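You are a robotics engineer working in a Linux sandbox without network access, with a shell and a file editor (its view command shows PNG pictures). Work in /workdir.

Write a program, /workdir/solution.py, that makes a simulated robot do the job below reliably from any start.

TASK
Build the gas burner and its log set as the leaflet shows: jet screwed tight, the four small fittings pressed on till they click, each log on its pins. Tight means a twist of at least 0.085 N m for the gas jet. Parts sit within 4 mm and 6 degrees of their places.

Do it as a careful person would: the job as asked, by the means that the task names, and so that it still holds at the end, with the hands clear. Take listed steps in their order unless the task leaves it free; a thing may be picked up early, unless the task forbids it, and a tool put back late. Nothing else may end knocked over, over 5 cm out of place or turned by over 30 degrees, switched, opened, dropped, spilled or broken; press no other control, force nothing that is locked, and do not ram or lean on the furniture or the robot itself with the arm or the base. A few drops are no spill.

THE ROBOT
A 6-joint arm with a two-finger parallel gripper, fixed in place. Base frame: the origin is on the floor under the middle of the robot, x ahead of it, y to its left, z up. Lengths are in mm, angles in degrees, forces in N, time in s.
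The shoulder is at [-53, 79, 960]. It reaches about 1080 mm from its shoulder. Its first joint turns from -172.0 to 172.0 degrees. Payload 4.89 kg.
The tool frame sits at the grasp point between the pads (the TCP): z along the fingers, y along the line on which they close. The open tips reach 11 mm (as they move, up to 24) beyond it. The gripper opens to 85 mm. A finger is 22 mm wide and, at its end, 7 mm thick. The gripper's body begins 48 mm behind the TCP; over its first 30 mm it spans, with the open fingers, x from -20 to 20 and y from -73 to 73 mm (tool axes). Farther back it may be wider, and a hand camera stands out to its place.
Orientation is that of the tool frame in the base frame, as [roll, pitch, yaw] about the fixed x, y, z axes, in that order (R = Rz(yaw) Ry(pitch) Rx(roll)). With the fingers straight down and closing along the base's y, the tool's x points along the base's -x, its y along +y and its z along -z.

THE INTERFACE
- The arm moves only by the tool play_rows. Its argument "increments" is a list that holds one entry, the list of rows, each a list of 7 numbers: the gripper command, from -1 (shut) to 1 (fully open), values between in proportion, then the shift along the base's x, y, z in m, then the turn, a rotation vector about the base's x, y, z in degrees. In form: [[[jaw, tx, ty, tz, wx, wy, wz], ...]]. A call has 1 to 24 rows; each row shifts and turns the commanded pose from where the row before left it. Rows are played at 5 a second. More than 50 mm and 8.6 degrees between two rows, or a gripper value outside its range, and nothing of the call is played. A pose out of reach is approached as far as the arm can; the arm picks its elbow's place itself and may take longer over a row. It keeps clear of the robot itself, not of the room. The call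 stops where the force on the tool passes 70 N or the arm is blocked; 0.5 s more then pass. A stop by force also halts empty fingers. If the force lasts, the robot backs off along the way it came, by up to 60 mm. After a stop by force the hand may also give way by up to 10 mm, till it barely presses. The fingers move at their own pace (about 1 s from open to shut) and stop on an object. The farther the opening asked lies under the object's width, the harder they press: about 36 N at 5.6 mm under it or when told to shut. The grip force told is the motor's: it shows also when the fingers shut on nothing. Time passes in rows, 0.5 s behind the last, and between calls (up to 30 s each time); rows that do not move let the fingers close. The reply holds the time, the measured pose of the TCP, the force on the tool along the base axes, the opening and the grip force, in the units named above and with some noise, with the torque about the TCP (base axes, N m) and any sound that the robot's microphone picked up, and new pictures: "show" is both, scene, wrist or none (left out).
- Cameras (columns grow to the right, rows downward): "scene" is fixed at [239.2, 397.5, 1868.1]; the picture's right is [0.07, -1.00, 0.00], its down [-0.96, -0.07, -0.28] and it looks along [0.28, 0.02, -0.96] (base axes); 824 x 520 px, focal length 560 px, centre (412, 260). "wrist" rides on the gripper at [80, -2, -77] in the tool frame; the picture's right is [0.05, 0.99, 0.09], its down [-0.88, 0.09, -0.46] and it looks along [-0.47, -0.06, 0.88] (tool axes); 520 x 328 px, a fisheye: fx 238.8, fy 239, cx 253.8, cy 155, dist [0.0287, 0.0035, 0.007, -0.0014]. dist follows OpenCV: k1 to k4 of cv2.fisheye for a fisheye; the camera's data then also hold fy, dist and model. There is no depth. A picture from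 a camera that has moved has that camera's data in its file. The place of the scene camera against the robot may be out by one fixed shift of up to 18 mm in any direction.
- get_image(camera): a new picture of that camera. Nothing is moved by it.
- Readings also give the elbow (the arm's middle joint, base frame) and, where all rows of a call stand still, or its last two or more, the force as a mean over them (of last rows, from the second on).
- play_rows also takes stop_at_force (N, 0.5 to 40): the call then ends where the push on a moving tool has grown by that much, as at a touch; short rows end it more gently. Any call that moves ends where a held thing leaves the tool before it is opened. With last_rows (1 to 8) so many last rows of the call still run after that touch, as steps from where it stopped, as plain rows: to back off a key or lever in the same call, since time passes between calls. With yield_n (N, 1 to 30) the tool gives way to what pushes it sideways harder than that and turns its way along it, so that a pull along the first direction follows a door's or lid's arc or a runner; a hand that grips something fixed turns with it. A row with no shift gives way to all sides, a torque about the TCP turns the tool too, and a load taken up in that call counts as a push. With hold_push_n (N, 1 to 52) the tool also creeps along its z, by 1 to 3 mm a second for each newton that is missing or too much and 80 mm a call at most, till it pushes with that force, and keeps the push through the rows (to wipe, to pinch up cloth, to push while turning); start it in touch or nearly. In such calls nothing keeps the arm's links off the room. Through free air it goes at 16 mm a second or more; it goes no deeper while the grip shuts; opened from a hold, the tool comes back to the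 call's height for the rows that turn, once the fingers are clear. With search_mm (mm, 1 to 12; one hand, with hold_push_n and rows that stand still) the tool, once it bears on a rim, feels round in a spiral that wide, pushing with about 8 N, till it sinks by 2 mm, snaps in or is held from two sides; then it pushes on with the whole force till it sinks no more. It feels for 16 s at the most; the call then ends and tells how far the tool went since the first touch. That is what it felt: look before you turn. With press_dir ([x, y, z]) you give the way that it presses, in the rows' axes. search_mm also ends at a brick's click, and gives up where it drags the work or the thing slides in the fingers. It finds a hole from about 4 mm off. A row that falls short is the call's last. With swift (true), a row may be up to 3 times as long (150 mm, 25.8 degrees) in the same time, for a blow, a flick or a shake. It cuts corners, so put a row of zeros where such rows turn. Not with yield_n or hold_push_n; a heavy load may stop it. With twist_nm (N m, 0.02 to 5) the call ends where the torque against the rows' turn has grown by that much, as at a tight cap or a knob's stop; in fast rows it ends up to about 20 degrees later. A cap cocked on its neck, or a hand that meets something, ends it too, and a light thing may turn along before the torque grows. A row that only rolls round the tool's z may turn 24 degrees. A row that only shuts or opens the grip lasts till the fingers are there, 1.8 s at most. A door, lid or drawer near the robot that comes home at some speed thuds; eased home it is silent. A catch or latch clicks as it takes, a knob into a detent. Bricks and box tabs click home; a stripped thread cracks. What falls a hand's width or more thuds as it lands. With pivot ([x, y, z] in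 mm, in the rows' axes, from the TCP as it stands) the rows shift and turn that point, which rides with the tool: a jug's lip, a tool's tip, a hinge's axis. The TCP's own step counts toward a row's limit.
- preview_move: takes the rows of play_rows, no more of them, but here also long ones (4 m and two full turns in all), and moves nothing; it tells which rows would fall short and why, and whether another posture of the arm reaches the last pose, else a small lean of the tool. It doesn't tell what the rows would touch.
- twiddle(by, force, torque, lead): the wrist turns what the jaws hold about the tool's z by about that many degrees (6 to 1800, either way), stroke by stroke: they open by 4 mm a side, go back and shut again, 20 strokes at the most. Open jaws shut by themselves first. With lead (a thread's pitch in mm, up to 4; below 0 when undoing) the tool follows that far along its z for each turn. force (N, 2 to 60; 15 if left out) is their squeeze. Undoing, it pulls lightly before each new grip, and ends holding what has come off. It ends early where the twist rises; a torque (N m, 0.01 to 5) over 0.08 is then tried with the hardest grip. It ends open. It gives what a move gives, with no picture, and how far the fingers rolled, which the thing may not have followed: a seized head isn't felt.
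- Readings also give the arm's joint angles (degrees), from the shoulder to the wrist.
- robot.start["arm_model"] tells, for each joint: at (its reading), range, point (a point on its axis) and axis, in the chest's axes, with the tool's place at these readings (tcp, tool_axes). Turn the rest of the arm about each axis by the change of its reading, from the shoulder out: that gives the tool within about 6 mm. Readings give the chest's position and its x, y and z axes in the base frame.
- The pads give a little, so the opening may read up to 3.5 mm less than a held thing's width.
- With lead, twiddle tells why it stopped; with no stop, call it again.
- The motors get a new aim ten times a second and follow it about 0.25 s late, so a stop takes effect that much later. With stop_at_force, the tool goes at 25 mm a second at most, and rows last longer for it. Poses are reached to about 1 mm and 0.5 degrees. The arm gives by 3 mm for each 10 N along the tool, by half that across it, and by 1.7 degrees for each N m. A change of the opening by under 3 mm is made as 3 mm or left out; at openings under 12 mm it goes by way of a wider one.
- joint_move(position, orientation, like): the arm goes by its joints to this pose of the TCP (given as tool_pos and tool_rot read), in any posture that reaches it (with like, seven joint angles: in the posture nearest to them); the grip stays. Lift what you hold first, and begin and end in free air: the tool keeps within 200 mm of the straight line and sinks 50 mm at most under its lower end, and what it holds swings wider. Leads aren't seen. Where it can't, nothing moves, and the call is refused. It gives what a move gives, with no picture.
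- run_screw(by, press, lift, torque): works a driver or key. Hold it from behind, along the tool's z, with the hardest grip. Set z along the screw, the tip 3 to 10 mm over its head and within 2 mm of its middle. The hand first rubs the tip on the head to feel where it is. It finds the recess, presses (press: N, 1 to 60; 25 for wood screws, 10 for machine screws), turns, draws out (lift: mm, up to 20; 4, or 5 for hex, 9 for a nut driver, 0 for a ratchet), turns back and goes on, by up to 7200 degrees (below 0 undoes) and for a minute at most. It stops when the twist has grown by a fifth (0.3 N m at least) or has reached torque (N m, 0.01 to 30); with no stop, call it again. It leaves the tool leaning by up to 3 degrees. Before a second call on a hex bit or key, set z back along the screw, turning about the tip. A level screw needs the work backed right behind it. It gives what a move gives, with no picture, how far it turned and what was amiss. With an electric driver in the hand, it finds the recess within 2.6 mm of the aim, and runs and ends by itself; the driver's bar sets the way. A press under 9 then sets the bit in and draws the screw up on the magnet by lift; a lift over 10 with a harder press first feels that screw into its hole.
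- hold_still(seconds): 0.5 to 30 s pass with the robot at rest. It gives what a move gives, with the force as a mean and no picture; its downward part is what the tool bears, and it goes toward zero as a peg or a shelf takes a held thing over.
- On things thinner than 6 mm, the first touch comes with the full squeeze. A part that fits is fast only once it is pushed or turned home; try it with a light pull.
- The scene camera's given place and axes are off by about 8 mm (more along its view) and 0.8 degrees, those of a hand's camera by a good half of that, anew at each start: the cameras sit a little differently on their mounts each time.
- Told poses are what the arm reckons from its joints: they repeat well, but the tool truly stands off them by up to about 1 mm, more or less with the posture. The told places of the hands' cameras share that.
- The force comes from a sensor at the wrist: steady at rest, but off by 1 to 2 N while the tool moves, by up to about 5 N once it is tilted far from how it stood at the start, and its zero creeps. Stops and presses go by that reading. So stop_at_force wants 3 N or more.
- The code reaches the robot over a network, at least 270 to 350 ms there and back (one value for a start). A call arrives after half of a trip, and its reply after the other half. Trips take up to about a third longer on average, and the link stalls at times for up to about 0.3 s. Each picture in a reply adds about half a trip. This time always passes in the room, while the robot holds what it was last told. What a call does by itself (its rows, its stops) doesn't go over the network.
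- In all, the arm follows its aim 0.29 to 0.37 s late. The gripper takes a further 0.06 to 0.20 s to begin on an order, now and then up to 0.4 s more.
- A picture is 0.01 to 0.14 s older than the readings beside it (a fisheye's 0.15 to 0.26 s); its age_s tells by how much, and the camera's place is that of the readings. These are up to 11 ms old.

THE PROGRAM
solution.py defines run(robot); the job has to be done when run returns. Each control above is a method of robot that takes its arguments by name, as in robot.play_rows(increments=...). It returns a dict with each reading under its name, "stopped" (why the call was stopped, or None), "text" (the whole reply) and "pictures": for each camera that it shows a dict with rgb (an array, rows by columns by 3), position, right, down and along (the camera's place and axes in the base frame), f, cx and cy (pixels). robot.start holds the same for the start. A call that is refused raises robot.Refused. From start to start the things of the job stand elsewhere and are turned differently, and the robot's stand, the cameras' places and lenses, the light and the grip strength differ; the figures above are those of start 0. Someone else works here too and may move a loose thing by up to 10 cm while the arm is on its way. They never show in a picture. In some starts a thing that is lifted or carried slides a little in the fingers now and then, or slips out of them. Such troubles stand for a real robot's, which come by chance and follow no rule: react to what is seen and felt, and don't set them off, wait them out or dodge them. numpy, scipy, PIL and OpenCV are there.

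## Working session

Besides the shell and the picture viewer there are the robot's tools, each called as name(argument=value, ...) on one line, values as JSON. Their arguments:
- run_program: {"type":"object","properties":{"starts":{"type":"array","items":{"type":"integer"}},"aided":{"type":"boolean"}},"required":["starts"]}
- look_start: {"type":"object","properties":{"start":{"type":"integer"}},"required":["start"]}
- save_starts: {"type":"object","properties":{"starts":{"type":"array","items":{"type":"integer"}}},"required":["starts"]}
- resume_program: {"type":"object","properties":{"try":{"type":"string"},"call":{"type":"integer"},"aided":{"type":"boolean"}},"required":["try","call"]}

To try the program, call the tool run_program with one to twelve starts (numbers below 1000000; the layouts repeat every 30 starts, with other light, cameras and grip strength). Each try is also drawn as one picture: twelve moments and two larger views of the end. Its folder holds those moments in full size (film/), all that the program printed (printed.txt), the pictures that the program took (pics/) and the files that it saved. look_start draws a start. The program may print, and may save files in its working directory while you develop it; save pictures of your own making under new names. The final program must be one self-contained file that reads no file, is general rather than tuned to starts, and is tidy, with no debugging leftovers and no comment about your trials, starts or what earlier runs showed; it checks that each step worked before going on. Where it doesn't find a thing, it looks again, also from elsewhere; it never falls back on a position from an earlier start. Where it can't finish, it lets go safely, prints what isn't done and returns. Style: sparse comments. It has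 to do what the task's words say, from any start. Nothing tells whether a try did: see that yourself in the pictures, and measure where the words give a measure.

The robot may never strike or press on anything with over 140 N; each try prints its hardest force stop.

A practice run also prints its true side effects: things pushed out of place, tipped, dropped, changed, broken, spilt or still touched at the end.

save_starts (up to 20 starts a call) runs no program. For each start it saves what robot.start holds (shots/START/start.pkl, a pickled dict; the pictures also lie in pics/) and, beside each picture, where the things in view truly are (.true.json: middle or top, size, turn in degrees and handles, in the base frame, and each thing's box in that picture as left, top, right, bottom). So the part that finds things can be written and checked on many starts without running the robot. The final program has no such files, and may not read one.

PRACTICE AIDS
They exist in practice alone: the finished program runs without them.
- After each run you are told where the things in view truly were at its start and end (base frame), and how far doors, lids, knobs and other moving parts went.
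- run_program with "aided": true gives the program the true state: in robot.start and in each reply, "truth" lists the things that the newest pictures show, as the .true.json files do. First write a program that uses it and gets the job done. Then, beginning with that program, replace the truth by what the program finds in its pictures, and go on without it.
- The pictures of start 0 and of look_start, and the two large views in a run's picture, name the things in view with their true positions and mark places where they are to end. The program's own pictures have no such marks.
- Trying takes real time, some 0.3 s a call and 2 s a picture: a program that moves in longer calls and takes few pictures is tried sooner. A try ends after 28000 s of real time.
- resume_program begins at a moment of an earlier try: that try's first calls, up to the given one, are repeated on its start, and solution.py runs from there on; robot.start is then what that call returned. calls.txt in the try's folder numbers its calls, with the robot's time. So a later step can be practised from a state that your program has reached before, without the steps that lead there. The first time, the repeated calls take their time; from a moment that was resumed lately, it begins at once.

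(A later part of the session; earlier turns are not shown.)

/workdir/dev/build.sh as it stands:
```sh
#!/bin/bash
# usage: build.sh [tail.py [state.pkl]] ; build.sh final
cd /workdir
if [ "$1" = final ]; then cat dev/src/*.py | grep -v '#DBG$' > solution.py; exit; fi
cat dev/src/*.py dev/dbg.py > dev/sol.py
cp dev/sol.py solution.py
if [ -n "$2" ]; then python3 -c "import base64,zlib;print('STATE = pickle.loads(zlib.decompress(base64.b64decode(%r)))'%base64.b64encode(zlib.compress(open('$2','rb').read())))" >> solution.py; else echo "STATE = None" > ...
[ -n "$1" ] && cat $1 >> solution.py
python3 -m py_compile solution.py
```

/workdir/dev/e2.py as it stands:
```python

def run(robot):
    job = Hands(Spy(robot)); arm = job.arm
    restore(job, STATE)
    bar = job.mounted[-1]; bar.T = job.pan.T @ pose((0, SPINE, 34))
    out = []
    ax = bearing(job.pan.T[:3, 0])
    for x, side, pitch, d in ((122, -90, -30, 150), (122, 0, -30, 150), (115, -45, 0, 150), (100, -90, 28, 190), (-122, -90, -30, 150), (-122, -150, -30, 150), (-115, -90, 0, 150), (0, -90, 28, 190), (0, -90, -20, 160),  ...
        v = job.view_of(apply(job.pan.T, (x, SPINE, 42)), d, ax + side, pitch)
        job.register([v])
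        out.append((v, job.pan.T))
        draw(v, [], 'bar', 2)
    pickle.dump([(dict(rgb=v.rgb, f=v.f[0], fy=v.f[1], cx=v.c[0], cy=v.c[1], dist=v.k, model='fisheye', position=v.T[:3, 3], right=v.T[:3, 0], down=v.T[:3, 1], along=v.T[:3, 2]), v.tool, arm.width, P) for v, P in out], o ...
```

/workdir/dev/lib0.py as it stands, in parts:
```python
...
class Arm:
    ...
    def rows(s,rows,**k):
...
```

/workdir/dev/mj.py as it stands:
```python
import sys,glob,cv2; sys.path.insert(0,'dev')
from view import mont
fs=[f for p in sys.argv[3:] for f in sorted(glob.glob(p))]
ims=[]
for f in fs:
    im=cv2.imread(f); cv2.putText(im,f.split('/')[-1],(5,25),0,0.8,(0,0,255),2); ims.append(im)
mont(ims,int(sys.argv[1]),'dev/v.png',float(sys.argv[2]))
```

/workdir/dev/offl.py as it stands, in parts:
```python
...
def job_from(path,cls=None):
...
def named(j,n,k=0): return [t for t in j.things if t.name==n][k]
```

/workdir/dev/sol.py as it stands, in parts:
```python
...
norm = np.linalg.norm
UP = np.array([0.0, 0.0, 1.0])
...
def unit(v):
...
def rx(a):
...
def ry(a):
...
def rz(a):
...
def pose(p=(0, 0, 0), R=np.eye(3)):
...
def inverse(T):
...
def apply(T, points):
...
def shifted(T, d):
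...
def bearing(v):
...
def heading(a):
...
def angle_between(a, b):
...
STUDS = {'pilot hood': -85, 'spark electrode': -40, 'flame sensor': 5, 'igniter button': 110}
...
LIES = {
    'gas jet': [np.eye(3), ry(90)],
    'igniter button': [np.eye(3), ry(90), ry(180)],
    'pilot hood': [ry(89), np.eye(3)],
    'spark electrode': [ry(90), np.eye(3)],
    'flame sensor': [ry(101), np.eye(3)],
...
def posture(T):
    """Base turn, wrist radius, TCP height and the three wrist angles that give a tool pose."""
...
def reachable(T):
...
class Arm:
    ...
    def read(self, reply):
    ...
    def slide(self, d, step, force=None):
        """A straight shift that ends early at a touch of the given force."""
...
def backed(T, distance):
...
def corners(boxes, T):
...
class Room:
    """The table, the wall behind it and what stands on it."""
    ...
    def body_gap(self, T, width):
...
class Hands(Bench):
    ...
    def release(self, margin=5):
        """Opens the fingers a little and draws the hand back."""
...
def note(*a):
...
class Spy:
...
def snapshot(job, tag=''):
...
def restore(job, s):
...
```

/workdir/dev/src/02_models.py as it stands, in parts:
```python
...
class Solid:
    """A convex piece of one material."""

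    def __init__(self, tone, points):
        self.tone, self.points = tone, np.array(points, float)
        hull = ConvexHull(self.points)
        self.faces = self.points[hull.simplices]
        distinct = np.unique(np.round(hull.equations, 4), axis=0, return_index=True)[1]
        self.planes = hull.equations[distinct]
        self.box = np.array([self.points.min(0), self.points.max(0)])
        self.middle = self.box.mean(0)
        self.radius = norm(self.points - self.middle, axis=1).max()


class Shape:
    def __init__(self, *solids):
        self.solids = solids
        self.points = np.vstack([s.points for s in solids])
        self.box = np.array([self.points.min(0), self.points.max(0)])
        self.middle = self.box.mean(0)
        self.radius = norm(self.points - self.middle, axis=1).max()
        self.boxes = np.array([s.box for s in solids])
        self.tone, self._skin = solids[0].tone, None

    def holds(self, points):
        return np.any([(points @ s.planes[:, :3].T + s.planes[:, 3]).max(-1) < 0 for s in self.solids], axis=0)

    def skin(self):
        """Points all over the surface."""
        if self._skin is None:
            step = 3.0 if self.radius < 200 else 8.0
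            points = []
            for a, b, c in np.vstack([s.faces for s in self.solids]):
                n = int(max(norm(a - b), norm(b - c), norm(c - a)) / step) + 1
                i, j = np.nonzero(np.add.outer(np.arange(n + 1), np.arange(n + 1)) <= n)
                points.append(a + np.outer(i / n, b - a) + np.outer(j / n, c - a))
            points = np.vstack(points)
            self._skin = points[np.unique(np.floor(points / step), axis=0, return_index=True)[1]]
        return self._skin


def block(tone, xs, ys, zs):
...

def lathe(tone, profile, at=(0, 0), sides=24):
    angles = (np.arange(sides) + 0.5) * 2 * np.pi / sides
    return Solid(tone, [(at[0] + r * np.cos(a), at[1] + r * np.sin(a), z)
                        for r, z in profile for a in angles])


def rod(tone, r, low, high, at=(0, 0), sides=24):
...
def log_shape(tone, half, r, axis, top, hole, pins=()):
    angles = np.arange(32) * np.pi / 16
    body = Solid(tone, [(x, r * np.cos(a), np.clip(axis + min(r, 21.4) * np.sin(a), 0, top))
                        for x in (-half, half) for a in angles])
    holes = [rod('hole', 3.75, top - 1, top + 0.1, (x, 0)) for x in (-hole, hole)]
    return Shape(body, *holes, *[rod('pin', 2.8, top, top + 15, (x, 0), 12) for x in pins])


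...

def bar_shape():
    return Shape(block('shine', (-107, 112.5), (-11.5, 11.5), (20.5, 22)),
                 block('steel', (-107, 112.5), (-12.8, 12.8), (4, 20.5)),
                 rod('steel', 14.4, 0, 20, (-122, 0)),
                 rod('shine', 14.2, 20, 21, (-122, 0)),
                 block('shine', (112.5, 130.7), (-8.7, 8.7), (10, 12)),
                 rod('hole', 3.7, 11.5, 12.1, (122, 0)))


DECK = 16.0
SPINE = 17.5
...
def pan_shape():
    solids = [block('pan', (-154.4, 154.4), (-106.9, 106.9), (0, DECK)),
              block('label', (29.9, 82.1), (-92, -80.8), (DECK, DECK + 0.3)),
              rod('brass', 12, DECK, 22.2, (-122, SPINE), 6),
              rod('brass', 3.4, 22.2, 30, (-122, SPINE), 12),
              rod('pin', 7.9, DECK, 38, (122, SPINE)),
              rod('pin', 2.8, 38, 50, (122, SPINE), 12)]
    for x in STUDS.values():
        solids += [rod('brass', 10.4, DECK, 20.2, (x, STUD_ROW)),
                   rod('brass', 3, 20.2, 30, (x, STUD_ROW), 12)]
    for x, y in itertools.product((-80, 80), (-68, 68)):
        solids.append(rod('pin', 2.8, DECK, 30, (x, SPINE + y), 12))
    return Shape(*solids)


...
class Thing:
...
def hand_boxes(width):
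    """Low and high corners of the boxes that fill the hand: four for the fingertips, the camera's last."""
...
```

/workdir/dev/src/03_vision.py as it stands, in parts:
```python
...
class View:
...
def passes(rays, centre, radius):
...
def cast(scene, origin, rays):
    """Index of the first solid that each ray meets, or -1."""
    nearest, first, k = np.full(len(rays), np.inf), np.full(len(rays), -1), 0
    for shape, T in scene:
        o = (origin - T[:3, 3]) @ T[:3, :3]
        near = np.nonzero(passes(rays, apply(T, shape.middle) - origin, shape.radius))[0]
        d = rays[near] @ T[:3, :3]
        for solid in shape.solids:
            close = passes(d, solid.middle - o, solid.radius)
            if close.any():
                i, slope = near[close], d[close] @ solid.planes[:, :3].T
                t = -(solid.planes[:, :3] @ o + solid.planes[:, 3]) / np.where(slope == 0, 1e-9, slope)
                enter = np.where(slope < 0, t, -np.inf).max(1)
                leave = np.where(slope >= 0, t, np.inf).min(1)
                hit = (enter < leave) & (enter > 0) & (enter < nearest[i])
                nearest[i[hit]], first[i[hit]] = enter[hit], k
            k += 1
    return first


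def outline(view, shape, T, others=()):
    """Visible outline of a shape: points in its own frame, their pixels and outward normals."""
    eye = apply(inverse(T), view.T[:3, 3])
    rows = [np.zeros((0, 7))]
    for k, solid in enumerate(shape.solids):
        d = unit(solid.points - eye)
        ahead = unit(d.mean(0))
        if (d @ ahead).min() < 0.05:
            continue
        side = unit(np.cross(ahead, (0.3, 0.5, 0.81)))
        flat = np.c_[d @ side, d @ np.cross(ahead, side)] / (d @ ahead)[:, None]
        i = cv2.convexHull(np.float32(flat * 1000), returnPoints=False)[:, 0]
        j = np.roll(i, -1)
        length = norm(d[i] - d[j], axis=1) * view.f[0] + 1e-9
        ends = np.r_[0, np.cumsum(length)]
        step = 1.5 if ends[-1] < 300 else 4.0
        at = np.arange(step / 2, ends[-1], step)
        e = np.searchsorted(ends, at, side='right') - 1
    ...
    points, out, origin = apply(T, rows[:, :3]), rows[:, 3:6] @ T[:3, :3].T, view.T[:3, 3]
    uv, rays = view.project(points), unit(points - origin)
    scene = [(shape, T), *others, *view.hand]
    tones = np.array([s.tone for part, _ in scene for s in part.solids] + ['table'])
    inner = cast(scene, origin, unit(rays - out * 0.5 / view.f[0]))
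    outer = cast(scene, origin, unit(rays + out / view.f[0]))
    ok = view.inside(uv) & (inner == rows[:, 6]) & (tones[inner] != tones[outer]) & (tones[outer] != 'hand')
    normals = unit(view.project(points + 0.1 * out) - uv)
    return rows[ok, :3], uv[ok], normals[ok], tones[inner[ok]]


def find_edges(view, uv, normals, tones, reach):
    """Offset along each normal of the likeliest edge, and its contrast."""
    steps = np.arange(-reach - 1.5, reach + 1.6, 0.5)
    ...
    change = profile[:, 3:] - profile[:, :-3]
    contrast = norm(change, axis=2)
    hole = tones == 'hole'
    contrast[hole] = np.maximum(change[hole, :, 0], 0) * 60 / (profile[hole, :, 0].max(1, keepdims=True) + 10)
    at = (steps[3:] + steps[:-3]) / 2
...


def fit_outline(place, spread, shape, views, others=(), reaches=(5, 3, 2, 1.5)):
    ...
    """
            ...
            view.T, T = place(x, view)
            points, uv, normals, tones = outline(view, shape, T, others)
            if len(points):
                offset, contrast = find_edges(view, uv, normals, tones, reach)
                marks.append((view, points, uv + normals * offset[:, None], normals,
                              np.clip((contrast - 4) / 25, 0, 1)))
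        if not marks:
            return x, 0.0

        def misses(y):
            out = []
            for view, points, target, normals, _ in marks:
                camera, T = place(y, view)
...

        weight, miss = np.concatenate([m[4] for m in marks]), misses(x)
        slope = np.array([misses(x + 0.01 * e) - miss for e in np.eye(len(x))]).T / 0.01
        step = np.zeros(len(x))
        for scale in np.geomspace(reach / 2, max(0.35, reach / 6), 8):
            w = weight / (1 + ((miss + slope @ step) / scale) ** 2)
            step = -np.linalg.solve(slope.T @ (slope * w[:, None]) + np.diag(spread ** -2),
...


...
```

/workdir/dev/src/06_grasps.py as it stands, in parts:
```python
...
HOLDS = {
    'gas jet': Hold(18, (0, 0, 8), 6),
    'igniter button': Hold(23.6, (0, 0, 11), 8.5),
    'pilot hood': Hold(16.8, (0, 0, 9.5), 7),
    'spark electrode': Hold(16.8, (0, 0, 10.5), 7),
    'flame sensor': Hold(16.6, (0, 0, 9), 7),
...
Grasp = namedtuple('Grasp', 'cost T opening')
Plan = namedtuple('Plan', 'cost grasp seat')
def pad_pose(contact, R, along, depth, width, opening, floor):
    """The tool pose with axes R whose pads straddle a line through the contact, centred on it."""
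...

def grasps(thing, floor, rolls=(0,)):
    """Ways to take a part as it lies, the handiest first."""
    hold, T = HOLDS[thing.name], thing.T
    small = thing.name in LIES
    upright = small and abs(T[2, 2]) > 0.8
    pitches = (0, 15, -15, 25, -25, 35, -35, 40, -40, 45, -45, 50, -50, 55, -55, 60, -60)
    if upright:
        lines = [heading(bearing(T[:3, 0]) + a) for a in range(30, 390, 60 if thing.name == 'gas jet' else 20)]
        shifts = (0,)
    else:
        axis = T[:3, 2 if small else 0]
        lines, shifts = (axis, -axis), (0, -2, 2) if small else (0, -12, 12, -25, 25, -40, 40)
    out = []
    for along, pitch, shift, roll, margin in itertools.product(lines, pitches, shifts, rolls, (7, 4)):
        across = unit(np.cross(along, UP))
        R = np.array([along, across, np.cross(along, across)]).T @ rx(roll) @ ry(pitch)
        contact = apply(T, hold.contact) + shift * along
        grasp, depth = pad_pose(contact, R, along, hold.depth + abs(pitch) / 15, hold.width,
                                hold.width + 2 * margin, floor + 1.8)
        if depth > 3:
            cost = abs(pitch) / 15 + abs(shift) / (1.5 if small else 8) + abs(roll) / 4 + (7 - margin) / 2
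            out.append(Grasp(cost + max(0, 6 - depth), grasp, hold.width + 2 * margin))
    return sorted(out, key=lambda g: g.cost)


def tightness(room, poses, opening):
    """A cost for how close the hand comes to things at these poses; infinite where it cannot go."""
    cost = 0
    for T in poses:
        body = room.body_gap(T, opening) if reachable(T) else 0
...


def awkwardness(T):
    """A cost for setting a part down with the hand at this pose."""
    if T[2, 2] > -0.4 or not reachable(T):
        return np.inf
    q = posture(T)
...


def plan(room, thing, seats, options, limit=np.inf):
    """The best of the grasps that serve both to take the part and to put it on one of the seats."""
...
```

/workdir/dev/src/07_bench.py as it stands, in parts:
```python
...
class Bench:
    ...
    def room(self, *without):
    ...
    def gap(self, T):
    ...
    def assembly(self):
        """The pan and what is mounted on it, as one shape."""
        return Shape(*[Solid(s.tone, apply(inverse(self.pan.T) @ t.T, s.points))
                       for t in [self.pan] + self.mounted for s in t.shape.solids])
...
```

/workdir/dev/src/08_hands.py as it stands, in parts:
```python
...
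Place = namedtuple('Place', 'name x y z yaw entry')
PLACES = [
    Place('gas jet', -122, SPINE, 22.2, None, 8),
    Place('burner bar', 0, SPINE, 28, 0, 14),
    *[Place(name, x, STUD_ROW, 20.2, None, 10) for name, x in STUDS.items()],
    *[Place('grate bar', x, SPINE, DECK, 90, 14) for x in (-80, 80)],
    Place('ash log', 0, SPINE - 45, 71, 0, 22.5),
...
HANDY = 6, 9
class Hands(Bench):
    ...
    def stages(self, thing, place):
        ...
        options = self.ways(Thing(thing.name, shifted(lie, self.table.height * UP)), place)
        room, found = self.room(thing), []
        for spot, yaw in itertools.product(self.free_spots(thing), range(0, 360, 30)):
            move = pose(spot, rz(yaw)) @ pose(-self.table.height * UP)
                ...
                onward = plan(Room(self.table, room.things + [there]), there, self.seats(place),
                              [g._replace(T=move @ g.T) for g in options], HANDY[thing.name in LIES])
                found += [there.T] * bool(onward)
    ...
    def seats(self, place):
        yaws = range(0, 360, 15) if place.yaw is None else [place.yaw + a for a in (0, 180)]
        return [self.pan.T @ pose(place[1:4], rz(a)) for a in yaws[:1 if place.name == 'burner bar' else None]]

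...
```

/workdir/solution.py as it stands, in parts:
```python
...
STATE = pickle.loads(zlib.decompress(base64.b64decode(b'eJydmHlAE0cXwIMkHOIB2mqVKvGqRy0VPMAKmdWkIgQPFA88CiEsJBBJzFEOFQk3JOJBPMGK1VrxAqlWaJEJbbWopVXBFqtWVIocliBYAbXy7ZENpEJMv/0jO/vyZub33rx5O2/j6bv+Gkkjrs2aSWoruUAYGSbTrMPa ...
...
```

```bash
cd /workdir; python3 - <<'E'
p='/workdir/dev/src/02_models.py'
s=open(p).read()
s=s.replace('''    """A convex piece of one material."""

    def __init__(self, tone, points):
        self.tone, self.points = tone, np.array(points, float)
''','''    """A convex piece of one material; trust tells how exact its outline is."""

    def __init__(self, tone, points, trust=1.0):
        self.tone, self.points, self.trust = tone, np.array(points, float), trust
''')
s=s.replace("""        self.solids = solids
        self.points = np.vstack([s.points for s in solids])
""","""        self.solids, self.bulk = solids, [s for s in solids if s.tone != 'hole']
        self.points = np.vstack([s.points for s in self.bulk])
""")
s=s.replace("self.boxes = np.array([s.box for s in solids])","self.boxes = np.array([s.box for s in self.bulk])")
s=s.replace(".max(-1) < 0 for s in self.solids], axis=0)",".max(-1) < 0 for s in self.bulk], axis=0)")
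s=s.replace("np.vstack([s.faces for s in self.solids])","np.vstack([s.faces for s in self.bulk])")
s=s.replace('''def lathe(''','''def bevelled(tone, xs, ys, zs, bevel, trust=1.0):
    points = np.array(list(itertools.product(xs, ys, zs)))
    inward = bevel * np.sign(points.mean(0) - points)
    return Solid(tone, np.vstack([points + inward * (1 - axis) for axis in np.eye(3)]), trust)


def lathe(''',1)
s=s.replace("for x in (-half, half) for a in angles])","for x in (-half, half) for a in angles], 0.1)")
i=s.index('def bar_shape'); j=s.index('DECK = 16.0')
s=s[:i]+'''def bar_shape():
    ports = [rod('hole', 0.85, 22.1, 22.25, (x, y), 8) for x in range(-99, 100, 6) for y in (-4.5, 4.5)]
    return Shape(bevelled('shine', (-107.5, 112.9), (-12.7, 12.7), (4.2, 22.2), 1.2, 0.3),
                 lathe('shine', [(14.5, 0), (14.5, 20.4), (10, 22.2)], (-122, 0)),
                 block('steel', (112.9, 130.8), (-8.9, 8.9), (4, 12)),
                 rod('hole', 3.7, 11.5, 12.1, (122, 0)), *ports)


'''+s[j:]
s=s.replace("""[block('pan', (-154.4, 154.4), (-106.9, 106.9), (0, DECK)),
""","""[bevelled('pan', (-154.8, 154.8), (-107.25, 107.25), (4, DECK), 1),
              block('pan', (-90, 90), (-50, 50), (0, 4)),
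""")
open(p,'w').write(s)

p='/workdir/dev/src/03_vision.py'
s=open(p).read()
s=s.replace("""        d = unit(solid.points - eye)
        ahead = unit(d.mean(0))
        if (d @ ahead).min() < 0.05:
            continue
""","""        if solid.radius * view.f[0] < 1.9 * norm(solid.middle - eye):
            continue
        d = unit(solid.points - eye)
        ahead = unit(d.mean(0))
        if (d @ ahead).min() < 0.05:
            continue
""")
s=s.replace("""    return rows[ok, :3], uv[ok], normals[ok], tones[inner[ok]]
""","""    return rows[ok, :3], uv[ok], normals[ok], [shape.solids[k] for k in inner[ok]]
""")
s=s.replace("""its own frame, their pixels and outward normals.""","""its own frame, their pixels, outward normals and solids.""")
s=s.replace("def find_edges(view, uv, normals, tones, reach):","def find_edges(view, uv, normals, hole, reach):")
s=s.replace("    hole = tones == 'hole'\n","")
s=s.replace("""            points, uv, normals, tones = outline(view, shape, T, others)
            if len(points):
                offset, contrast = find_edges(view, uv, normals, tones, reach)
                marks.append((view, points, uv + normals * offset[:, None], normals,
                              np.clip((contrast - 4) / 25, 0, 1)))
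""","""            points, uv, normals, solids = outline(view, shape, T, others)
            if len(points):
                offset, contrast = find_edges(view, uv, normals, np.array([s.tone == 'hole' for s in solids]), reach)
                marks.append((view, points, uv + normals * offset[:, None], normals,
                              np.clip((contrast - 4) / 25, 0, 1), [s.trust for s in solids]))
""")
s=s.replace("for view, points, target, normals, _ in marks:","for view, points, target, normals, *_ in marks:")
s=s.replace("""        weight, miss = np.concatenate([m[4] for m in marks]), misses(x)
""","""        weight, trust = [np.concatenate([m[k] for m in marks]) for k in (4, 5)]
        miss = misses(x)
""")
s=s.replace("w = weight / (1 +","w = weight * trust ** min(1, 2 / reach) / (1 +")
s=s.replace("""        for solid in shape.solids:
            close = passes(d, solid.middle - o, solid.radius)
            if close.any():""","""        for solid in shape.solids:
            close = passes(d, solid.middle - o, solid.radius) if len(near) else near
            if close.any():""")
open(p,'w').write(s)

p='/workdir/dev/src/07_bench.py'
s=open(p).read()
s=s.replace("Solid(s.tone, apply(inverse(self.pan.T) @ t.T, s.points))","Solid(s.tone, apply(inverse(self.pan.T) @ t.T, s.points), s.trust)")
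open(p,'w').write(s)

p='/workdir/dev/src/08_hands.py'
s=open(p).read()
s=s.replace("Place('burner bar', 0, SPINE, 28, 0, 14)","Place('burner bar', 0, SPINE, 34, 0, 12)")
s=s.replace("""        room, found = self.room(thing), []
""","""        room, found, settings = self.room(thing), [], {}
""")
s=s.replace("for g in options], HANDY[thing.name in LIES])","for g in options], HANDY[thing.name in LIES], settings)")
open(p,'w').write(s)

p='/workdir/dev/src/06_grasps.py'
s=open(p).read()
i=s.index('def plan(')
s=s[:i]+'''def setting(room, name, held, seats, limit):
    """The cost and number of the handiest seat for a part that is held so."""
    best = limit, None
    for cost, k in sorted((awkwardness(seat @ held), k) for k, seat in enumerate(seats)):
        if cost >= best[0]:
            break
        there, T = Room(room.table, room.things + [Thing(name, seats[k])]), seats[k] @ held
        cost += tightness(there, [T, shifted(T, 25 * UP)], HOLDS[name].width + 9)
        best = min(best, (cost, k), key=lambda b: b[0])
    return best


def plan(room, thing, seats, options, limit=30, settings=None):
    """The best of the grasps that serve both to take the part and to put it on one of the seats."""
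    rest = Room(room.table, [t for t in room.things if t is not thing])
    best, settings, most = None, {} if settings is None else settings, limit
    for k, grasp in enumerate(options):
        if grasp.cost + settings.get(k, [0])[0] >= limit or not reachable(grasp.T):
            continue
        held = inverse(thing.T) @ grasp.T
        if max(seat[2, :3] @ held[:3, 2] < -0.4 for seat in seats):
            cost = grasp.cost + tightness(room, [backed(grasp.T, d) for d in (0, 20, 40)], grasp.opening)
            if cost < limit and k not in settings:
                settings[k] = setting(rest, thing.name, held, seats, most - grasp.cost)
            if cost < limit and settings[k][1] is not None and cost + settings[k][0] < limit:
                limit = cost + settings[k][0]
                best = Plan(limit, grasp, seats[settings[k][1]])
    return best


'''
s=s.replace("if max(seat[2, :3]","if any(seat[2, :3]")
s=s.replace("""    if T[2, 2] > -0.4 or not reachable(T):
        return np.inf""","""    if not reachable(T):
        return np.inf""")
open(p,'w').write(s)
E
dev/build.sh; cat > dev/t.py <<'E'
from offl import *
j=job_from('runs/018_start0/s0117.pkl'); j.mounted[-1].T=j.pan.T@pose((0,SPINE,34))
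for place in PLACES[2:6]:
    t=named(j,place.name); room=j.room(t); S=j.seats(place); note(place.name)
    for g in grasps(t,j.table.height):
        held=inverse(t.T)@g.T
        if held[2,2]<-0.4 and g.opening>HOLDS[t.name].width+10 and g.cost<4.1 and place.name!='igniter button':
            c,k=setting(room,t.name,held,S,30)
            print(round(g.cost,1),'pick',round(angle_between(g.T[:3,2],-UP)),'^' if g.T[2,0]>0 else 'v','floor',round(Room(j.table,[]).gap(hand_boxes(round(g.opening))[4:],g.T)),'seat',round(angle_between(held[:3,2],-UP)),round(c,1),k is not None and (posture(S[k]@held).round(),round(room.body_gap(S[k]@held,26),1)))
    t.T=S[0]
E
python3 dev/t.py
```

```text
[117 0s cpu0] pilot hood
1.7 pick 24 v floor 30 seat 65 30 False
1.7 pick 24 ^ floor 30 seat 65 30 False
2.3 pick 34 v floor 30 seat 55 30 False
2.3 pick 34 ^ floor 30 seat 55 30 False
2.7 pick 39 v floor 27 seat 50 30 False
2.7 pick 39 ^ floor 30 seat 50 30 False
3.0 pick 24 v floor 30 seat 65 30 False
3.0 pick 24 v floor 30 seat 65 7.7 (array([ 60., 578., 776., -39., 147., -46.]), np.float64(15.0))
3.0 pick 44 v floor 15 seat 45 30 False
3.0 pick 24 ^ floor 30 seat 65 30 False
3.0 pick 24 ^ floor 30 seat 65 30 False
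3.0 pick 44 ^ floor 28 seat 45 30 False
3.3 pick 49 v floor 3 seat 40 30 False
3.3 pick 49 ^ floor 25 seat 40 30 False
3.7 pick 54 v floor -9 seat 35 30 False
3.7 pick 54 ^ floor 22 seat 35 30 False
3.7 pick 34 v floor 30 seat 55 30 False
3.7 pick 34 v floor 30 seat 55 30 False
3.7 pick 34 ^ floor 30 seat 55 30 False
3.7 pick 34 ^ floor 30 seat 55 30 False
4.0 pick 39 v floor 27 seat 50 30 False
4.0 pick 39 v floor 27 seat 50 30 False
4.0 pick 59 v floor -21 seat 30 30 False
4.0 pick 39 ^ floor 30 seat 50 30 False
4.0 pick 39 ^ floor 30 seat 50 30 False
4.0 pick 59 ^ floor 16 seat 30 30 False
[117 0s cpu3] spark electrode
1.7 pick 25 v floor 30 seat 65 30 False
1.7 pick 25 ^ floor 30 seat 65 30 False
2.3 pick 35 v floor 30 seat 55 30 False
2.3 pick 35 ^ floor 30 seat 55 30 False
2.7 pick 40 v floor 25 seat 50 30 False
2.7 pick 40 ^ floor 30 seat 50 30 False
3.0 pick 25 v floor 30 seat 65 30 False
3.0 pick 25 v floor 30 seat 65 30 False
3.0 pick 45 v floor 13 seat 45 30 False
3.0 pick 25 ^ floor 30 seat 65 30 False
3.0 pick 25 ^ floor 30 seat 65 30 False
3.0 pick 45 ^ floor 27 seat 45 30 False
3.3 pick 50 v floor 0 seat 40 30 False
3.3 pick 50 ^ floor 24 seat 40 30 False
3.7 pick 55 v floor -12 seat 35 30 False
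3.7 pick 55 ^ floor 22 seat 35 12.4 (array([ 31., 307., 781.,  35.,  86.,  -6.]), np.float64(11.3))
3.7 pick 35 v floor 30 seat 55 30 False
3.7 pick 35 v floor 30 seat 55 7.0 (array([ 11., 473., 779., -33.,  43.,  49.]), np.float64(13.8))
3.7 pick 35 ^ floor 30 seat 55 30 False
3.7 pick 35 ^ floor 30 seat 55 30 False
4.0 pick 40 v floor 25 seat 50 30 False
4.0 pick 40 v floor 25 seat 50 7.0 (array([ 12., 465., 780., -27.,  46.,  53.]), np.float64(15.5))
4.0 pick 60 v floor -24 seat 30 8.0 (array([ 34., 599., 781., -30.,  92.,  -3.]), np.float64(9.2))
4.0 pick 40 ^ floor 30 seat 50 13.0 (array([ 30., 273., 780.,  50.,  84.,  -5.]), np.float64(15.9))
4.0 pick 40 ^ floor 30 seat 50 30 False
4.0 pick 60 ^ floor 14 seat 30 30 False
[117 0s cpu5] flame sensor
1.7 pick 36 v floor 30 seat 65 30 False
1.7 pick 36 ^ floor 30 seat 65 30 False
2.3 pick 46 v floor 10 seat 55 30 False
2.3 pick 46 ^ floor 27 seat 55 30 False
2.7 pick 51 v floor -2 seat 50 30 False
2.7 pick 51 ^ floor 24 seat 50 30 False
3.0 pick 36 v floor 30 seat 65 30 False
3.0 pick 56 v floor -14 seat 45 30 False
3.0 pick 36 ^ floor 30 seat 65 30 False
3.0 pick 56 ^ floor 21 seat 45 30 False
3.2 pick 36 v floor 30 seat 65 30 False
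3.2 pick 36 ^ floor 30 seat 65 30 False
3.3 pick 61 v floor -26 seat 40 30 False
3.3 pick 61 ^ floor 12 seat 40 30 False
3.7 pick 66 v floor -38 seat 35 30 False
3.7 pick 66 ^ floor 1 seat 35 30 False
3.7 pick 46 v floor 10 seat 55 30 False
3.7 pick 46 v floor 10 seat 55 30 False
3.7 pick 46 ^ floor 27 seat 55 30 False
3.7 pick 46 ^ floor 27 seat 55 30 False
4.0 pick 51 v floor -2 seat 50 30 False
4.0 pick 51 v floor -2 seat 50 30 False
4.0 pick 71 v floor -50 seat 30 30 False
4.0 pick 51 ^ floor 24 seat 50 30 False
4.0 pick 51 ^ floor 24 seat 50 30 False
4.0 pick 71 ^ floor -9 seat 30 30 False
[117 0s cpu7] igniter button
```

```bash
cd /workdir; python3 - <<'E'
p='/workdir/dev/src/06_grasps.py'
s=open(p).read()
i=s.index('def grasps('); j=s.index('def tightness')
s=s[:i]+'''def grasps(thing, floor, rolls=(0,)):
    """Ways to take a part as it lies, the handiest first."""
    hold, T = HOLDS[thing.name], thing.T
    small = thing.name in LIES
    upright = small and abs(T[2, 2]) > 0.8
    pitches = (0, 15, -15, 25, -25, 35, -35, 40, -40, 45, -45, 50, -50, 55, -55, 60, -60)
    if upright:
        lines = [heading(bearing(T[:3, 0]) + a) for a in range(30, 390, 60 if thing.name == 'gas jet' else 20)]
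    else:
        lines = [sign * T[:3, 2 if small else 0] for sign in (1, -1)]
    shifts = (0,) if small else (0, -12, 12, -25, 25, -40, 40)
    out = []
    for along, pitch, shift, roll, margin in itertools.product(lines, pitches, shifts, rolls, (7, 4)):
        across = unit(np.cross(along, UP))
        R = np.array([along, across, np.cross(along, across)]).T @ rx(roll) @ ry(pitch)
        contact, opening = apply(T, hold.contact) + shift * along, hold.width + 2 * margin
        for _ in range(3):
            grasp, depth = pad_pose(contact, R, along, hold.depth + abs(pitch) / 15, hold.width, opening, floor + 1.8)
            if not small or upright or R[:, 2] @ T[:3, 2] > -0.3:
                break
            # The fingertips must not reach far past the foot of a part that is to be stood up.
            contact = contact - T[:3, 2] * (2.5 + corners(hand_boxes(round(hold.width))[:2], inverse(T) @ grasp)[:, 2].min())
        if depth > 3:
            cost = abs(pitch) / 15 + abs(shift) / 8 + abs(roll) / 4 + (7 - margin) / 2
            out.append(Grasp(cost + max(0, 6 - depth), grasp, opening))
    return sorted(out, key=lambda g: g.cost)


'''+s[j:]
open(p,'w').write(s)
p='/workdir/dev/src/08_hands.py'
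s=open(p).read()
s=s.replace("""        return [self.pan.T @ pose(place[1:4], rz(a)) for""","""        loose = pose(4 * UP if place.name in STUDS else (0, 0, 0))
        return [self.pan.T @ loose @ pose(place[1:4], rz(a)) for""")
open(p,'w').write(s)
E
dev/build.sh; sed -i 's/c,k=setting/note("c",apply(held,(0,0,16)).round(1)) if 0 else 0; c,k=setting/' dev/t.py; python3 dev/t.py
```

```text
[117 0s cpu0] pilot hood
1.7 pick 24 v floor 30 seat 65 4.2 (array([ 61., 504., 780., -18., 154., -70.]), np.float64(16.1))
1.7 pick 24 ^ floor 30 seat 65 30 False
2.3 pick 34 v floor 30 seat 55 3.2 (array([ 59., 493., 783.,  -9., 144., -79.]), np.float64(25.3))
2.3 pick 34 ^ floor 30 seat 55 11.8 (array([ 37., 281., 783.,  55.,  90.,  -0.]), np.float64(8.5))
2.7 pick 39 v floor 27 seat 50 2.8 (array([ 58., 488., 784.,  -6., 140., -82.]), np.float64(28.1))
2.7 pick 39 ^ floor 30 seat 50 8.6 (array([ 37., 288., 784.,  50.,  90.,  -0.]), np.float64(20.6))
3.0 pick 44 v floor 15 seat 45 2.4 (array([ 57., 483., 785.,  -4., 135., -85.]), 30.0)
3.0 pick 44 ^ floor 28 seat 45 7.9 (array([ 37., 296., 785.,  45.,  90.,  -0.]), 30.0)
3.3 pick 49 v floor 3 seat 40 2.0 (array([ 38., 653., 786., -40.,  90.,  -0.]), np.float64(18.0))
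3.3 pick 49 ^ floor 25 seat 40 7.2 (array([ 37., 307., 786.,  40.,  90.,  -0.]), 30.0)
3.7 pick 54 v floor -9 seat 35 1.8 (array([ 38., 630., 786., -35.,  90.,  -0.]), np.float64(22.4))
3.7 pick 54 ^ floor 22 seat 35 6.3 (array([ 37., 319., 787.,  35.,  90.,  -0.]), 30.0)
4.0 pick 59 v floor -21 seat 30 1.8 (array([ 23., 405., 787.,   0.,  60.,  90.]), np.float64(24.4))
4.0 pick 59 ^ floor 16 seat 30 5.8 (array([ 23., 405., 787.,   0.,  60., -90.]), np.float64(24.4))
[117 0s cpu1] spark electrode
1.7 pick 25 v floor 30 seat 65 7.7 (array([  5., 334., 780.,  -6.,  25.,  84.]), np.float64(5.2))
1.7 pick 25 ^ floor 30 seat 65 30 False
2.3 pick 35 v floor 30 seat 55 4.0 (array([ 11., 473., 783., -33.,  43.,  49.]), np.float64(16.6))
2.3 pick 35 ^ floor 30 seat 55 12.1 (array([ 30., 266., 783.,  55.,  83.,  -5.]), np.float64(8.4))
2.7 pick 40 v floor 25 seat 50 3.2 (array([ 10., 344., 784.,   2.,  40.,  93.]), np.float64(14.1))
2.7 pick 40 ^ floor 30 seat 50 8.9 (array([ 30., 273., 784.,  50.,  84.,  -5.]), np.float64(16.4))
3.0 pick 45 v floor 13 seat 45 2.4 (array([ 12., 350., 785.,   4.,  45.,  95.]), np.float64(16.7))
3.0 pick 45 ^ floor 27 seat 45 8.1 (array([ 12., 350., 785.,   4.,  45., -85.]), np.float64(16.7))
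3.3 pick 50 v floor 0 seat 40 2.2 (array([ 30., 637., 786., -40.,  85.,   6.]), np.float64(17.8))
3.3 pick 50 ^ floor 24 seat 40 7.4 (array([ 14., 356., 786.,   5.,  50., -82.]), np.float64(19.2))
3.7 pick 55 v floor -12 seat 35 2.0 (array([ 31., 614., 786., -35.,  86.,   6.]), np.float64(20.5))
3.7 pick 55 ^ floor 22 seat 35 6.6 (array([ 16., 404., 786.,  -5.,  55., -98.]), np.float64(22.0))
4.0 pick 60 v floor -24 seat 30 1.6 (array([ 18., 407., 787.,  -3.,  60.,  85.]), np.float64(24.4))
4.0 pick 60 ^ floor 14 seat 30 5.6 (array([ 18., 407., 787.,  -3.,  60., -95.]), np.float64(24.4))
[117 0s cpu2] flame sensor
2.2 pick 36 v floor 30 seat 65 4.4 (array([  0., 352., 780., -16.,  26.,  73.]), np.float64(17.6))
2.2 pick 36 ^ floor 30 seat 65 30 False
2.3 pick 46 v floor 10 seat 55 3.1 (array([  3., 353., 783.,  -7.,  35.,  82.]), np.float64(24.0))
2.3 pick 46 ^ floor 27 seat 55 12.2 (array([  3., 353., 783.,  -7.,  35., -98.]), np.float64(8.4))
2.7 pick 51 v floor -2 seat 50 2.7 (array([  5., 356., 784.,  -4.,  40.,  85.]), np.float64(26.5))
2.7 pick 51 ^ floor 24 seat 50 8.8 (array([  5., 356., 784.,  -4.,  40., -95.]), np.float64(20.6))
3.0 pick 56 v floor -14 seat 45 2.3 (array([  7., 360., 785.,  -1.,  45.,  88.]), np.float64(28.2))
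3.0 pick 56 ^ floor 21 seat 45 8.0 (array([  7., 360., 785.,  -1.,  45., -92.]), np.float64(28.2))
3.3 pick 61 v floor -26 seat 40 2.0 (array([  9., 365., 786.,   1.,  50.,  91.]), 30.0)
3.3 pick 61 ^ floor 12 seat 40 7.2 (array([  9., 365., 786.,   1.,  50., -89.]), 30.0)
3.7 pick 66 v floor -38 seat 35 1.9 (array([ 11., 371., 786.,   2.,  55.,  94.]), 30.0)
3.7 pick 66 ^ floor 1 seat 35 6.4 (array([ 11., 371., 786.,   2.,  55., -86.]), 30.0)
4.0 pick 71 v floor -50 seat 30 2.2 (array([ 27., 588., 787., -30.,  88.,   4.]), np.float64(19.4))
4.0 pick 71 ^ floor -9 seat 30 6.3 (array([ 13., 378., 787.,   3.,  60., -84.]), 30.0)
[117 0s cpu2] igniter button
```

```bash
cd /workdir; python3 - <<'E'
s=open('/workdir/dev/e1.py').read()
s=s[:s.index('def run(')]
open('/workdir/dev/ecommon.py','w').write(s)
E
cat > dev/e1.py <<'E'
def run(robot):
    job = Hands(Spy(robot)); arm = job.arm
    restore(job, STATE)
    job.mounted[-1].T = job.pan.T @ pose((0, SPINE, 34))
    place = PLACES[5]
    thing = carry(job, place)
    creep(job, place, 32, 55)
    snapshot(job)
    arm.slide(12 * UP, 2)
    job.release(); job.mounted.append(thing)
    thing.T = job.pan.T @ pose(place[1:4])
    snapshot(job)
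    place = PLACES[2]
    thing = carry(job, place)
    creep(job, place, 30, 6)
    snapshot(job)
E
cat dev/ecommon.py dev/e1.py > dev/tail.py; dev/build.sh dev/tail.py runs/018_start0/s0117.pkl
```

```text
(no output)
```

resume_program(try="018_start0", call=117, aided=true)

```text
start 0: the program ran to its end; ended at 511 s after 88 calls; force stops 0; side effects: burner pilot is still touched; picture: runs/020_start0/film.png
truly, at the start (base frame, mm): burner bar middle [358.0, 583.0, 753.0], turned 38.0 degrees; grate bar middle [644.0, 172.0, 777.0], turned -55.0 degrees; grate bar middle [684.0, 84.0, 777.0], turned 147.0 degrees; oak log middle [347.0, 880.0, 763.0], turned 57.0 degrees; ash log middle [300.0, 670.0, 763.0], turned -119.0 degrees; birch log middle [758.0, 82.0, 750.0], turned -135.0 degrees; charred log middle [733.0, 479.0, 750.0], turned 140.0 degrees; birch log middle [863.0, 312.0, 750.0], turned -46.0 degrees; gas jet middle [510.0, 183.0, 748.0], turned 144.0 degrees; pilot hood middle [882.0, 36.0, 747.0], turned 69.0 degrees; spark electrode middle [790.0, 294.0, 747.0], turned -168.0 degrees; flame sensor middle [486.0, 270.0, 745.0], turned -173.0 degrees; igniter button middle [564.0, 219.0, 749.0], turned -146.0 degrees; wooden rest middle [341.0, 561.0, 742.0], turned -49.0 degrees; burner pan middle [541.0, 431.0, 763.0], turned -52.0 degrees
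truly, at the end (base frame, mm): burner bar middle [553.0, 444.0, 783.0], turned -52.0 degrees; grate bar middle [644.0, 172.0, 777.0], turned -55.0 degrees; grate bar middle [684.0, 84.0, 777.0], turned 147.0 degrees; oak log middle [347.0, 880.0, 763.0], turned 57.0 degrees; ash log middle [300.0, 670.0, 763.0], turned -119.0 degrees; birch log middle [758.0, 82.0, 750.0], turned -135.0 degrees; charred log middle [733.0, 479.0, 750.0], turned 140.0 degrees; birch log middle [863.0, 312.0, 750.0], turned -46.0 degrees; gas jet middle [480.0, 538.0, 770.0], turned 75.0 degrees; pilot hood middle [420.0, 446.0, 777.0], turned 139.0 degrees; spark electrode middle [790.0, 294.0, 747.0], turned -168.0 degrees; flame sensor middle [486.0, 270.0, 745.0], turned -173.0 degrees; igniter button middle [540.0, 291.0, 770.0], turned -100.0 degrees; wooden rest middle [341.0, 561.0, 742.0], turned -49.0 degrees; burner pan middle [541.0, 431.0, 763.0], turned -52.0 degrees
0.01] 23.70
[160 428s cpu1] -2.19 [-2.3 -2.2 23.9] [-0.09  0.06  0.02] 23.70
[161 430s cpu1] -2.69 [-2.5 -2.1 24.9] [-0.1   0.08  0.01] 23.70
[162 431s cpu1] -3.79 [-2.9 -2.4 25.6] [-0.07  0.08  0.02] 23.70
[163 433s cpu1] -4.59 [-2.9 -2.6 25.8] [-0.05  0.08  0.02] 23.70
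[164 435s cpu1] -5.39 [-3.  -2.4 25.9] [-0.06  0.07  0.02] 23.70
[165 436s cpu1] -5.99 [-3.2 -2.6 26.2] [-0.04  0.05  0.01] 23.70
[166 438s cpu1] -6.89 [-3.1 -2.5 26.8] [-0.05  0.07  0.02] 23.70
[167 439s cpu1] -7.79 [-5.2 -3.3 32.2] [-0.21  0.14 -0.08] 23.70
[168 439s cpu1] snapshot 
[171 446s cpu1] snapshot 
[173 452s cpu2] spot pilot hood 1.30 off [ 0.2  0.6 -0.2] yaw 69.0 tilt 89
[173 452s cpu2] plan pilot hood 5.46 [-18. 663. 766.   2.  51. -87.] [ 58. 488. 784.  -6. 140. -82.]
[177 462s cpu2] last look 0.94 [-0.26 -0.44  0.  ] off [-0.   0.1 -0.2] yaw 69.0 tilt 89
[181 470s cpu2] gripped 16.60 [-0.8 -1.8  2.7] [ 0.4  -0.53 -0.45]
[182 472s cpu2] lifted 16.60 [-0.9 -1.6  1.9] [-0.03 -0.04 -0.09]
[185 481s cpu2] register [-0.52 -0.05 -0.21] [-0.   -0.    0.13] 0.93
[185 481s cpu2] measure [0.57 0.24 0.12] [ 0.07 -0.4   0.24] 1.00
[187 485s cpu2] aligned 4.21 [0.21 0.56 0.4 ] [-0.09 -0.18 -0.01]
[188 485s cpu3] register [-0.07 -0.08  0.06] [-0.   -0.    0.01] 0.91
[188 485s cpu3] measure [-0.12  0.2  -0.06] [0.02 0.04 0.16] 0.95
[188 485s cpu3] aligned 0.63 [0.06 0.56 0.27] [-0.01 -0.3   0.  ]
[190 487s cpu3] register [-0.01  0.11 -0.05] [-0.01  0.   -0.02] 0.90
[190 487s cpu3] measure [-0.06 -0.14 -0.1 ] [-0.01  0.05 -0.09] 1.00
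[190 487s cpu3] aligned 0.52 [0.06 0.51 0.12] [-0.1  -0.29 -0.  ]
[190 487s cpu3] snapshot 
[191 489s cpu3] 12.24 [ 0.4 -2.2  0.8] [0.36 0.12 0.15] 16.60
[192 491s cpu3] 11.34 [ 0.4 -2.2  0.7] [0.34 0.13 0.15] 16.60
[193 493s cpu3] 10.14 [ 0.4 -2.2  1. ] [0.35 0.15 0.16] 16.60
[194 494s cpu3] 9.14 [ 0.8 -2.1  0.9] [0.32 0.17 0.1 ] 16.60
[195 496s cpu3] 8.44 [ 0.4 -2.4  1.1] [0.38 0.17 0.16] 16.60
[196 497s cpu3] 7.34 [-0.2 -2.1  1.1] [0.34 0.1  0.2 ] 16.60
[197 499s cpu3] 6.34 [ 0.5 -2.3  1.1] [0.37 0.17 0.16] 16.60
[198 500s cpu3] 5.24 [ 0.4 -2.4  1.2] [0.39 0.15 0.17] 16.60
[199 502s cpu3] 4.34 [ 0.3 -2.4  1. ] [0.37 0.12 0.18] 16.60
[200 504s cpu3] 3.34 [ 0.4 -2.8  1. ] [0.4  0.15 0.21] 16.60
[201 505s cpu3] 2.24 [ 0.2 -2.7  0.8] [0.39 0.11 0.21] 16.60
[202 507s cpu3] 1.74 [ 0.6 -2.9  2.9] [0.36 0.1  0.2 ] 16.60
[203 508s cpu3] 1.77 [ 0.6 -3.1  4.1] [0.34 0.07 0.19] 16.60
[204 510s cpu3] 1.61 [ 0.3 -3.7  7. ] [0.32 0.06 0.18] 16.60
[205 510s cpu3] snapshot
```

```bash
cd /workdir; cat runs/020_start0/printed.txt | cut -c1-200 | head -70; python3 dev/mj.py 2 0.9 'runs/020_start0/d*align.jpg' 'runs/020_start0/d*touch.jpg' 'runs/020_start0/d*last.jpg'
```

```text
[119 356s cpu0] spot igniter button 1.27 off [-0.9  0.1 -0.1] yaw -146.0 tilt 0
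[119 356s cpu1] plan igniter button 0.00 [  9. 432. 765.   0.  90. 100.] [ 17. 445. 789.  -0.  90.  55.]
[123 368s cpu1] last look 0.99 [ 0.06 -0.11  0.  ] off [-0.8  0.  -0.1] yaw -146.0 tilt 0
[127 376s cpu1] gripped 23.70 [0.2 0.1 0.5] [ 0.04 -0.1   0.08]
[128 378s cpu1] lifted 23.70 [-0.1 -0.3 -0.1] [ 0.06  0.   -0.02]
[130 382s cpu1] register [0.4  0.18 0.12] [-0.    0.   -0.04] 0.82
[130 382s cpu1] measure [-0.48  0.04  0.25] [-0.01 -0.93  0.03] 1.00
[132 385s cpu1] aligned 3.56 [-0.49 -0.06  0.32] [-0.05  0.25  0.  ]
[133 385s cpu1] register [0.02 0.01 0.04] [-0.    0.   -0.01] 0.85
[133 385s cpu1] measure [-0.    0.34  0.1 ] [-0.03 -0.37  0.01] 1.00
[133 385s cpu1] aligned 0.49 [-0.38  0.26  0.18] [-0.25 -0.07  0.  ]
[135 388s cpu1] register [-0.05 -0.01 -0.13] [-0.  0. -0.] 0.76
[135 388s cpu1] measure [ 0.18 -0.31 -0.09] [ 0.05  0.16 -0.  ] 0.95
[135 388s cpu1] aligned 0.63 [-0.51  0.2   0.3 ] [-0.19  0.1  -0.  ]
[135 388s cpu1] snapshot 
[136 390s cpu1] 12.41 [ 0.2 -0.5  0.9] [0.08 0.05 0.  ] 23.70
[137 391s cpu1] 11.51 [ 0.1 -0.2  0.6] [0.03 0.03 0.01] 23.70
[138 393s cpu1] 10.51 [ 0.2 -0.4  0.7] [0.06 0.04 0.  ] 23.70
[139 395s cpu1] 9.31 [0.3 0.  0.5] [0.   0.06 0.  ] 23.70
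[140 396s cpu1] 8.41 [0.4 0.  0.9] [0.   0.02 0.  ] 23.70
[141 398s cpu1] 7.91 [ 1.2 -0.5  2.1] [ 0.   -0.04  0.01] 23.70
[142 399s cpu1] 7.91 [ 3.3 -0.1  3.3] [ 0.03 -0.06  0.01] 23.70
[143 401s cpu1] 5.81 [ 0.9 -0.8  0.8] [0.02 0.01 0.01] 23.70
[144 402s cpu1] 4.61 [ 1.2 -2.3  1. ] [-0.04 -0.05  0.01] 23.70
[145 404s cpu1] 4.21 [ 3.  -0.9  1.5] [-0.01 -0.11  0.01] 23.70
[146 406s cpu1] 2.71 [ 2.8 -1.1  1.1] [-0.04 -0.13  0.  ] 23.70
[147 407s cpu1] 1.61 [ 3.4 -0.7  1.2] [-0.04 -0.07  0.01] 23.70
[148 409s cpu1] 1.11 [ 3.4 -0.8  1.3] [-0.05 -0.07  0.01] 23.70
[149 411s cpu1] 0.51 [ 3.1 -0.7  3. ] [-0.02 -0.1   0.02] 23.70
[150 412s cpu1] 0.51 [ 2.5 -0.7  5.2] [-0.04 -0.08  0.02] 23.70
[151 414s cpu1] 0.41 [ 1.8 -0.9  7.7] [-0.05 -0.07  0.  ] 23.70
[152 415s cpu1] 0.41 [ 1.3 -1.3 10.1] [-0.02 -0.05  0.  ] 23.70
[153 417s cpu1] 0.41 [ 0.6 -1.1 12.6] [-0.05 -0.05  0.01] 23.70
[154 419s cpu1] 0.31 [ 0.3 -1.3 15.2] [-0.06  0.    0.01] 23.70
[155 420s cpu1] 0.31 [-0.2 -1.4 17.5] [-0.09  0.    0.01] 23.70
[156 422s cpu1] 0.31 [-1.1 -2.1 20.1] [-0.04  0.02  0.01] 23.70
[157 423s cpu1] -0.09 [-1.9 -2.1 21.9] [-0.03  0.01  0.01] 23.70
[158 425s cpu1] -0.49 [-1.7 -2.2 22.1] [-0.05  0.06  0.02] 23.00
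[159 427s cpu1] -1.59 [-1.9 -2.3 22.9] [-0.05  0.04  0.01] 23.70
[160 428s cpu1] -2.19 [-2.3 -2.2 23.9] [-0.09  0.06  0.02] 23.70
[161 430s cpu1] -2.69 [-2.5 -2.1 24.9] [-0.1   0.08  0.01] 23.70
[162 431s cpu1] -3.79 [-2.9 -2.4 25.6] [-0.07  0.08  0.02] 23.70
[163 433s cpu1] -4.59 [-2.9 -2.6 25.8] [-0.05  0.08  0.02] 23.70
[164 435s cpu1] -5.39 [-3.  -2.4 25.9] [-0.06  0.07  0.02] 23.70
[165 436s cpu1] -5.99 [-3.2 -2.6 26.2] [-0.04  0.05  0.01] 23.70
[166 438s cpu1] -6.89 [-3.1 -2.5 26.8] [-0.05  0.07  0.02] 23.70
[167 439s cpu1] -7.79 [-5.2 -3.3 32.2] [-0.21  0.14 -0.08] 23.70
[168 439s cpu1] snapshot 
[171 446s cpu1] snapshot 
[173 452s cpu2] spot pilot hood 1.30 off [ 0.2  0.6 -0.2] yaw 69.0 tilt 89
[173 452s cpu2] plan pilot hood 5.46 [-18. 663. 766.   2.  51. -87.] [ 58. 488. 784.  -6. 140. -82.]
[177 462s cpu2] last look 0.94 [-0.26 -0.44  0.  ] off [-0.   0.1 -0.2] yaw 69.0 tilt 89
[181 470s cpu2] gripped 16.60 [-0.8 -1.8  2.7] [ 0.4  -0.53 -0.45]
[182 472s cpu2] lifted 16.60 [-0.9 -1.6  1.9] [-0.03 -0.04 -0.09]
[185 481s cpu2] register [-0.52 -0.05 -0.21] [-0.   -0.    0.13] 0.93
[185 481s cpu2] measure [0.57 0.24 0.12] [ 0.07 -0.4   0.24] 1.00
[187 485s cpu2] aligned 4.21 [0.21 0.56 0.4 ] [-0.09 -0.18 -0.01]
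[188 485s cpu3] register [-0.07 -0.08  0.06] [-0.   -0.    0.01] 0.91
[188 485s cpu3] measure [-0.12  0.2  -0.06] [0.02 0.04 0.16] 0.95
[188 485s cpu3] aligned 0.63 [0.06 0.56 0.27] [-0.01 -0.3   0.  ]
[190 487s cpu3] register [-0.01  0.11 -0.05] [-0.01  0.   -0.02] 0.90
[190 487s cpu3] measure [-0.06 -0.14 -0.1 ] [-0.01  0.05 -0.09] 1.00
[190 487s cpu3] aligned 0.52 [0.06 0.51 0.12] [-0.1  -0.29 -0.  ]
[190 487s cpu3] snapshot 
[191 489s cpu3] 12.24 [ 0.4 -2.2  0.8] [0.36 0.12 0.15] 16.60
[192 491s cpu3] 11.34 [ 0.4 -2.2  0.7] [0.34 0.13 0.15] 16.60
[193 493s cpu3] 10.14 [ 0.4 -2.2  1. ] [0.35 0.15 0.16] 16.60
[194 494s cpu3] 9.14 [ 0.8 -2.1  0.9] [0.32 0.17 0.1 ] 16.60
[195 496s cpu3] 8.44 [ 0.4 -2.4  1.1] [0.38 0.17 0.16] 16.60
[196 497s cpu3] 7.34 [-0.2 -2.1  1.1] [0.34 0.1  0.2 ] 16.60
```

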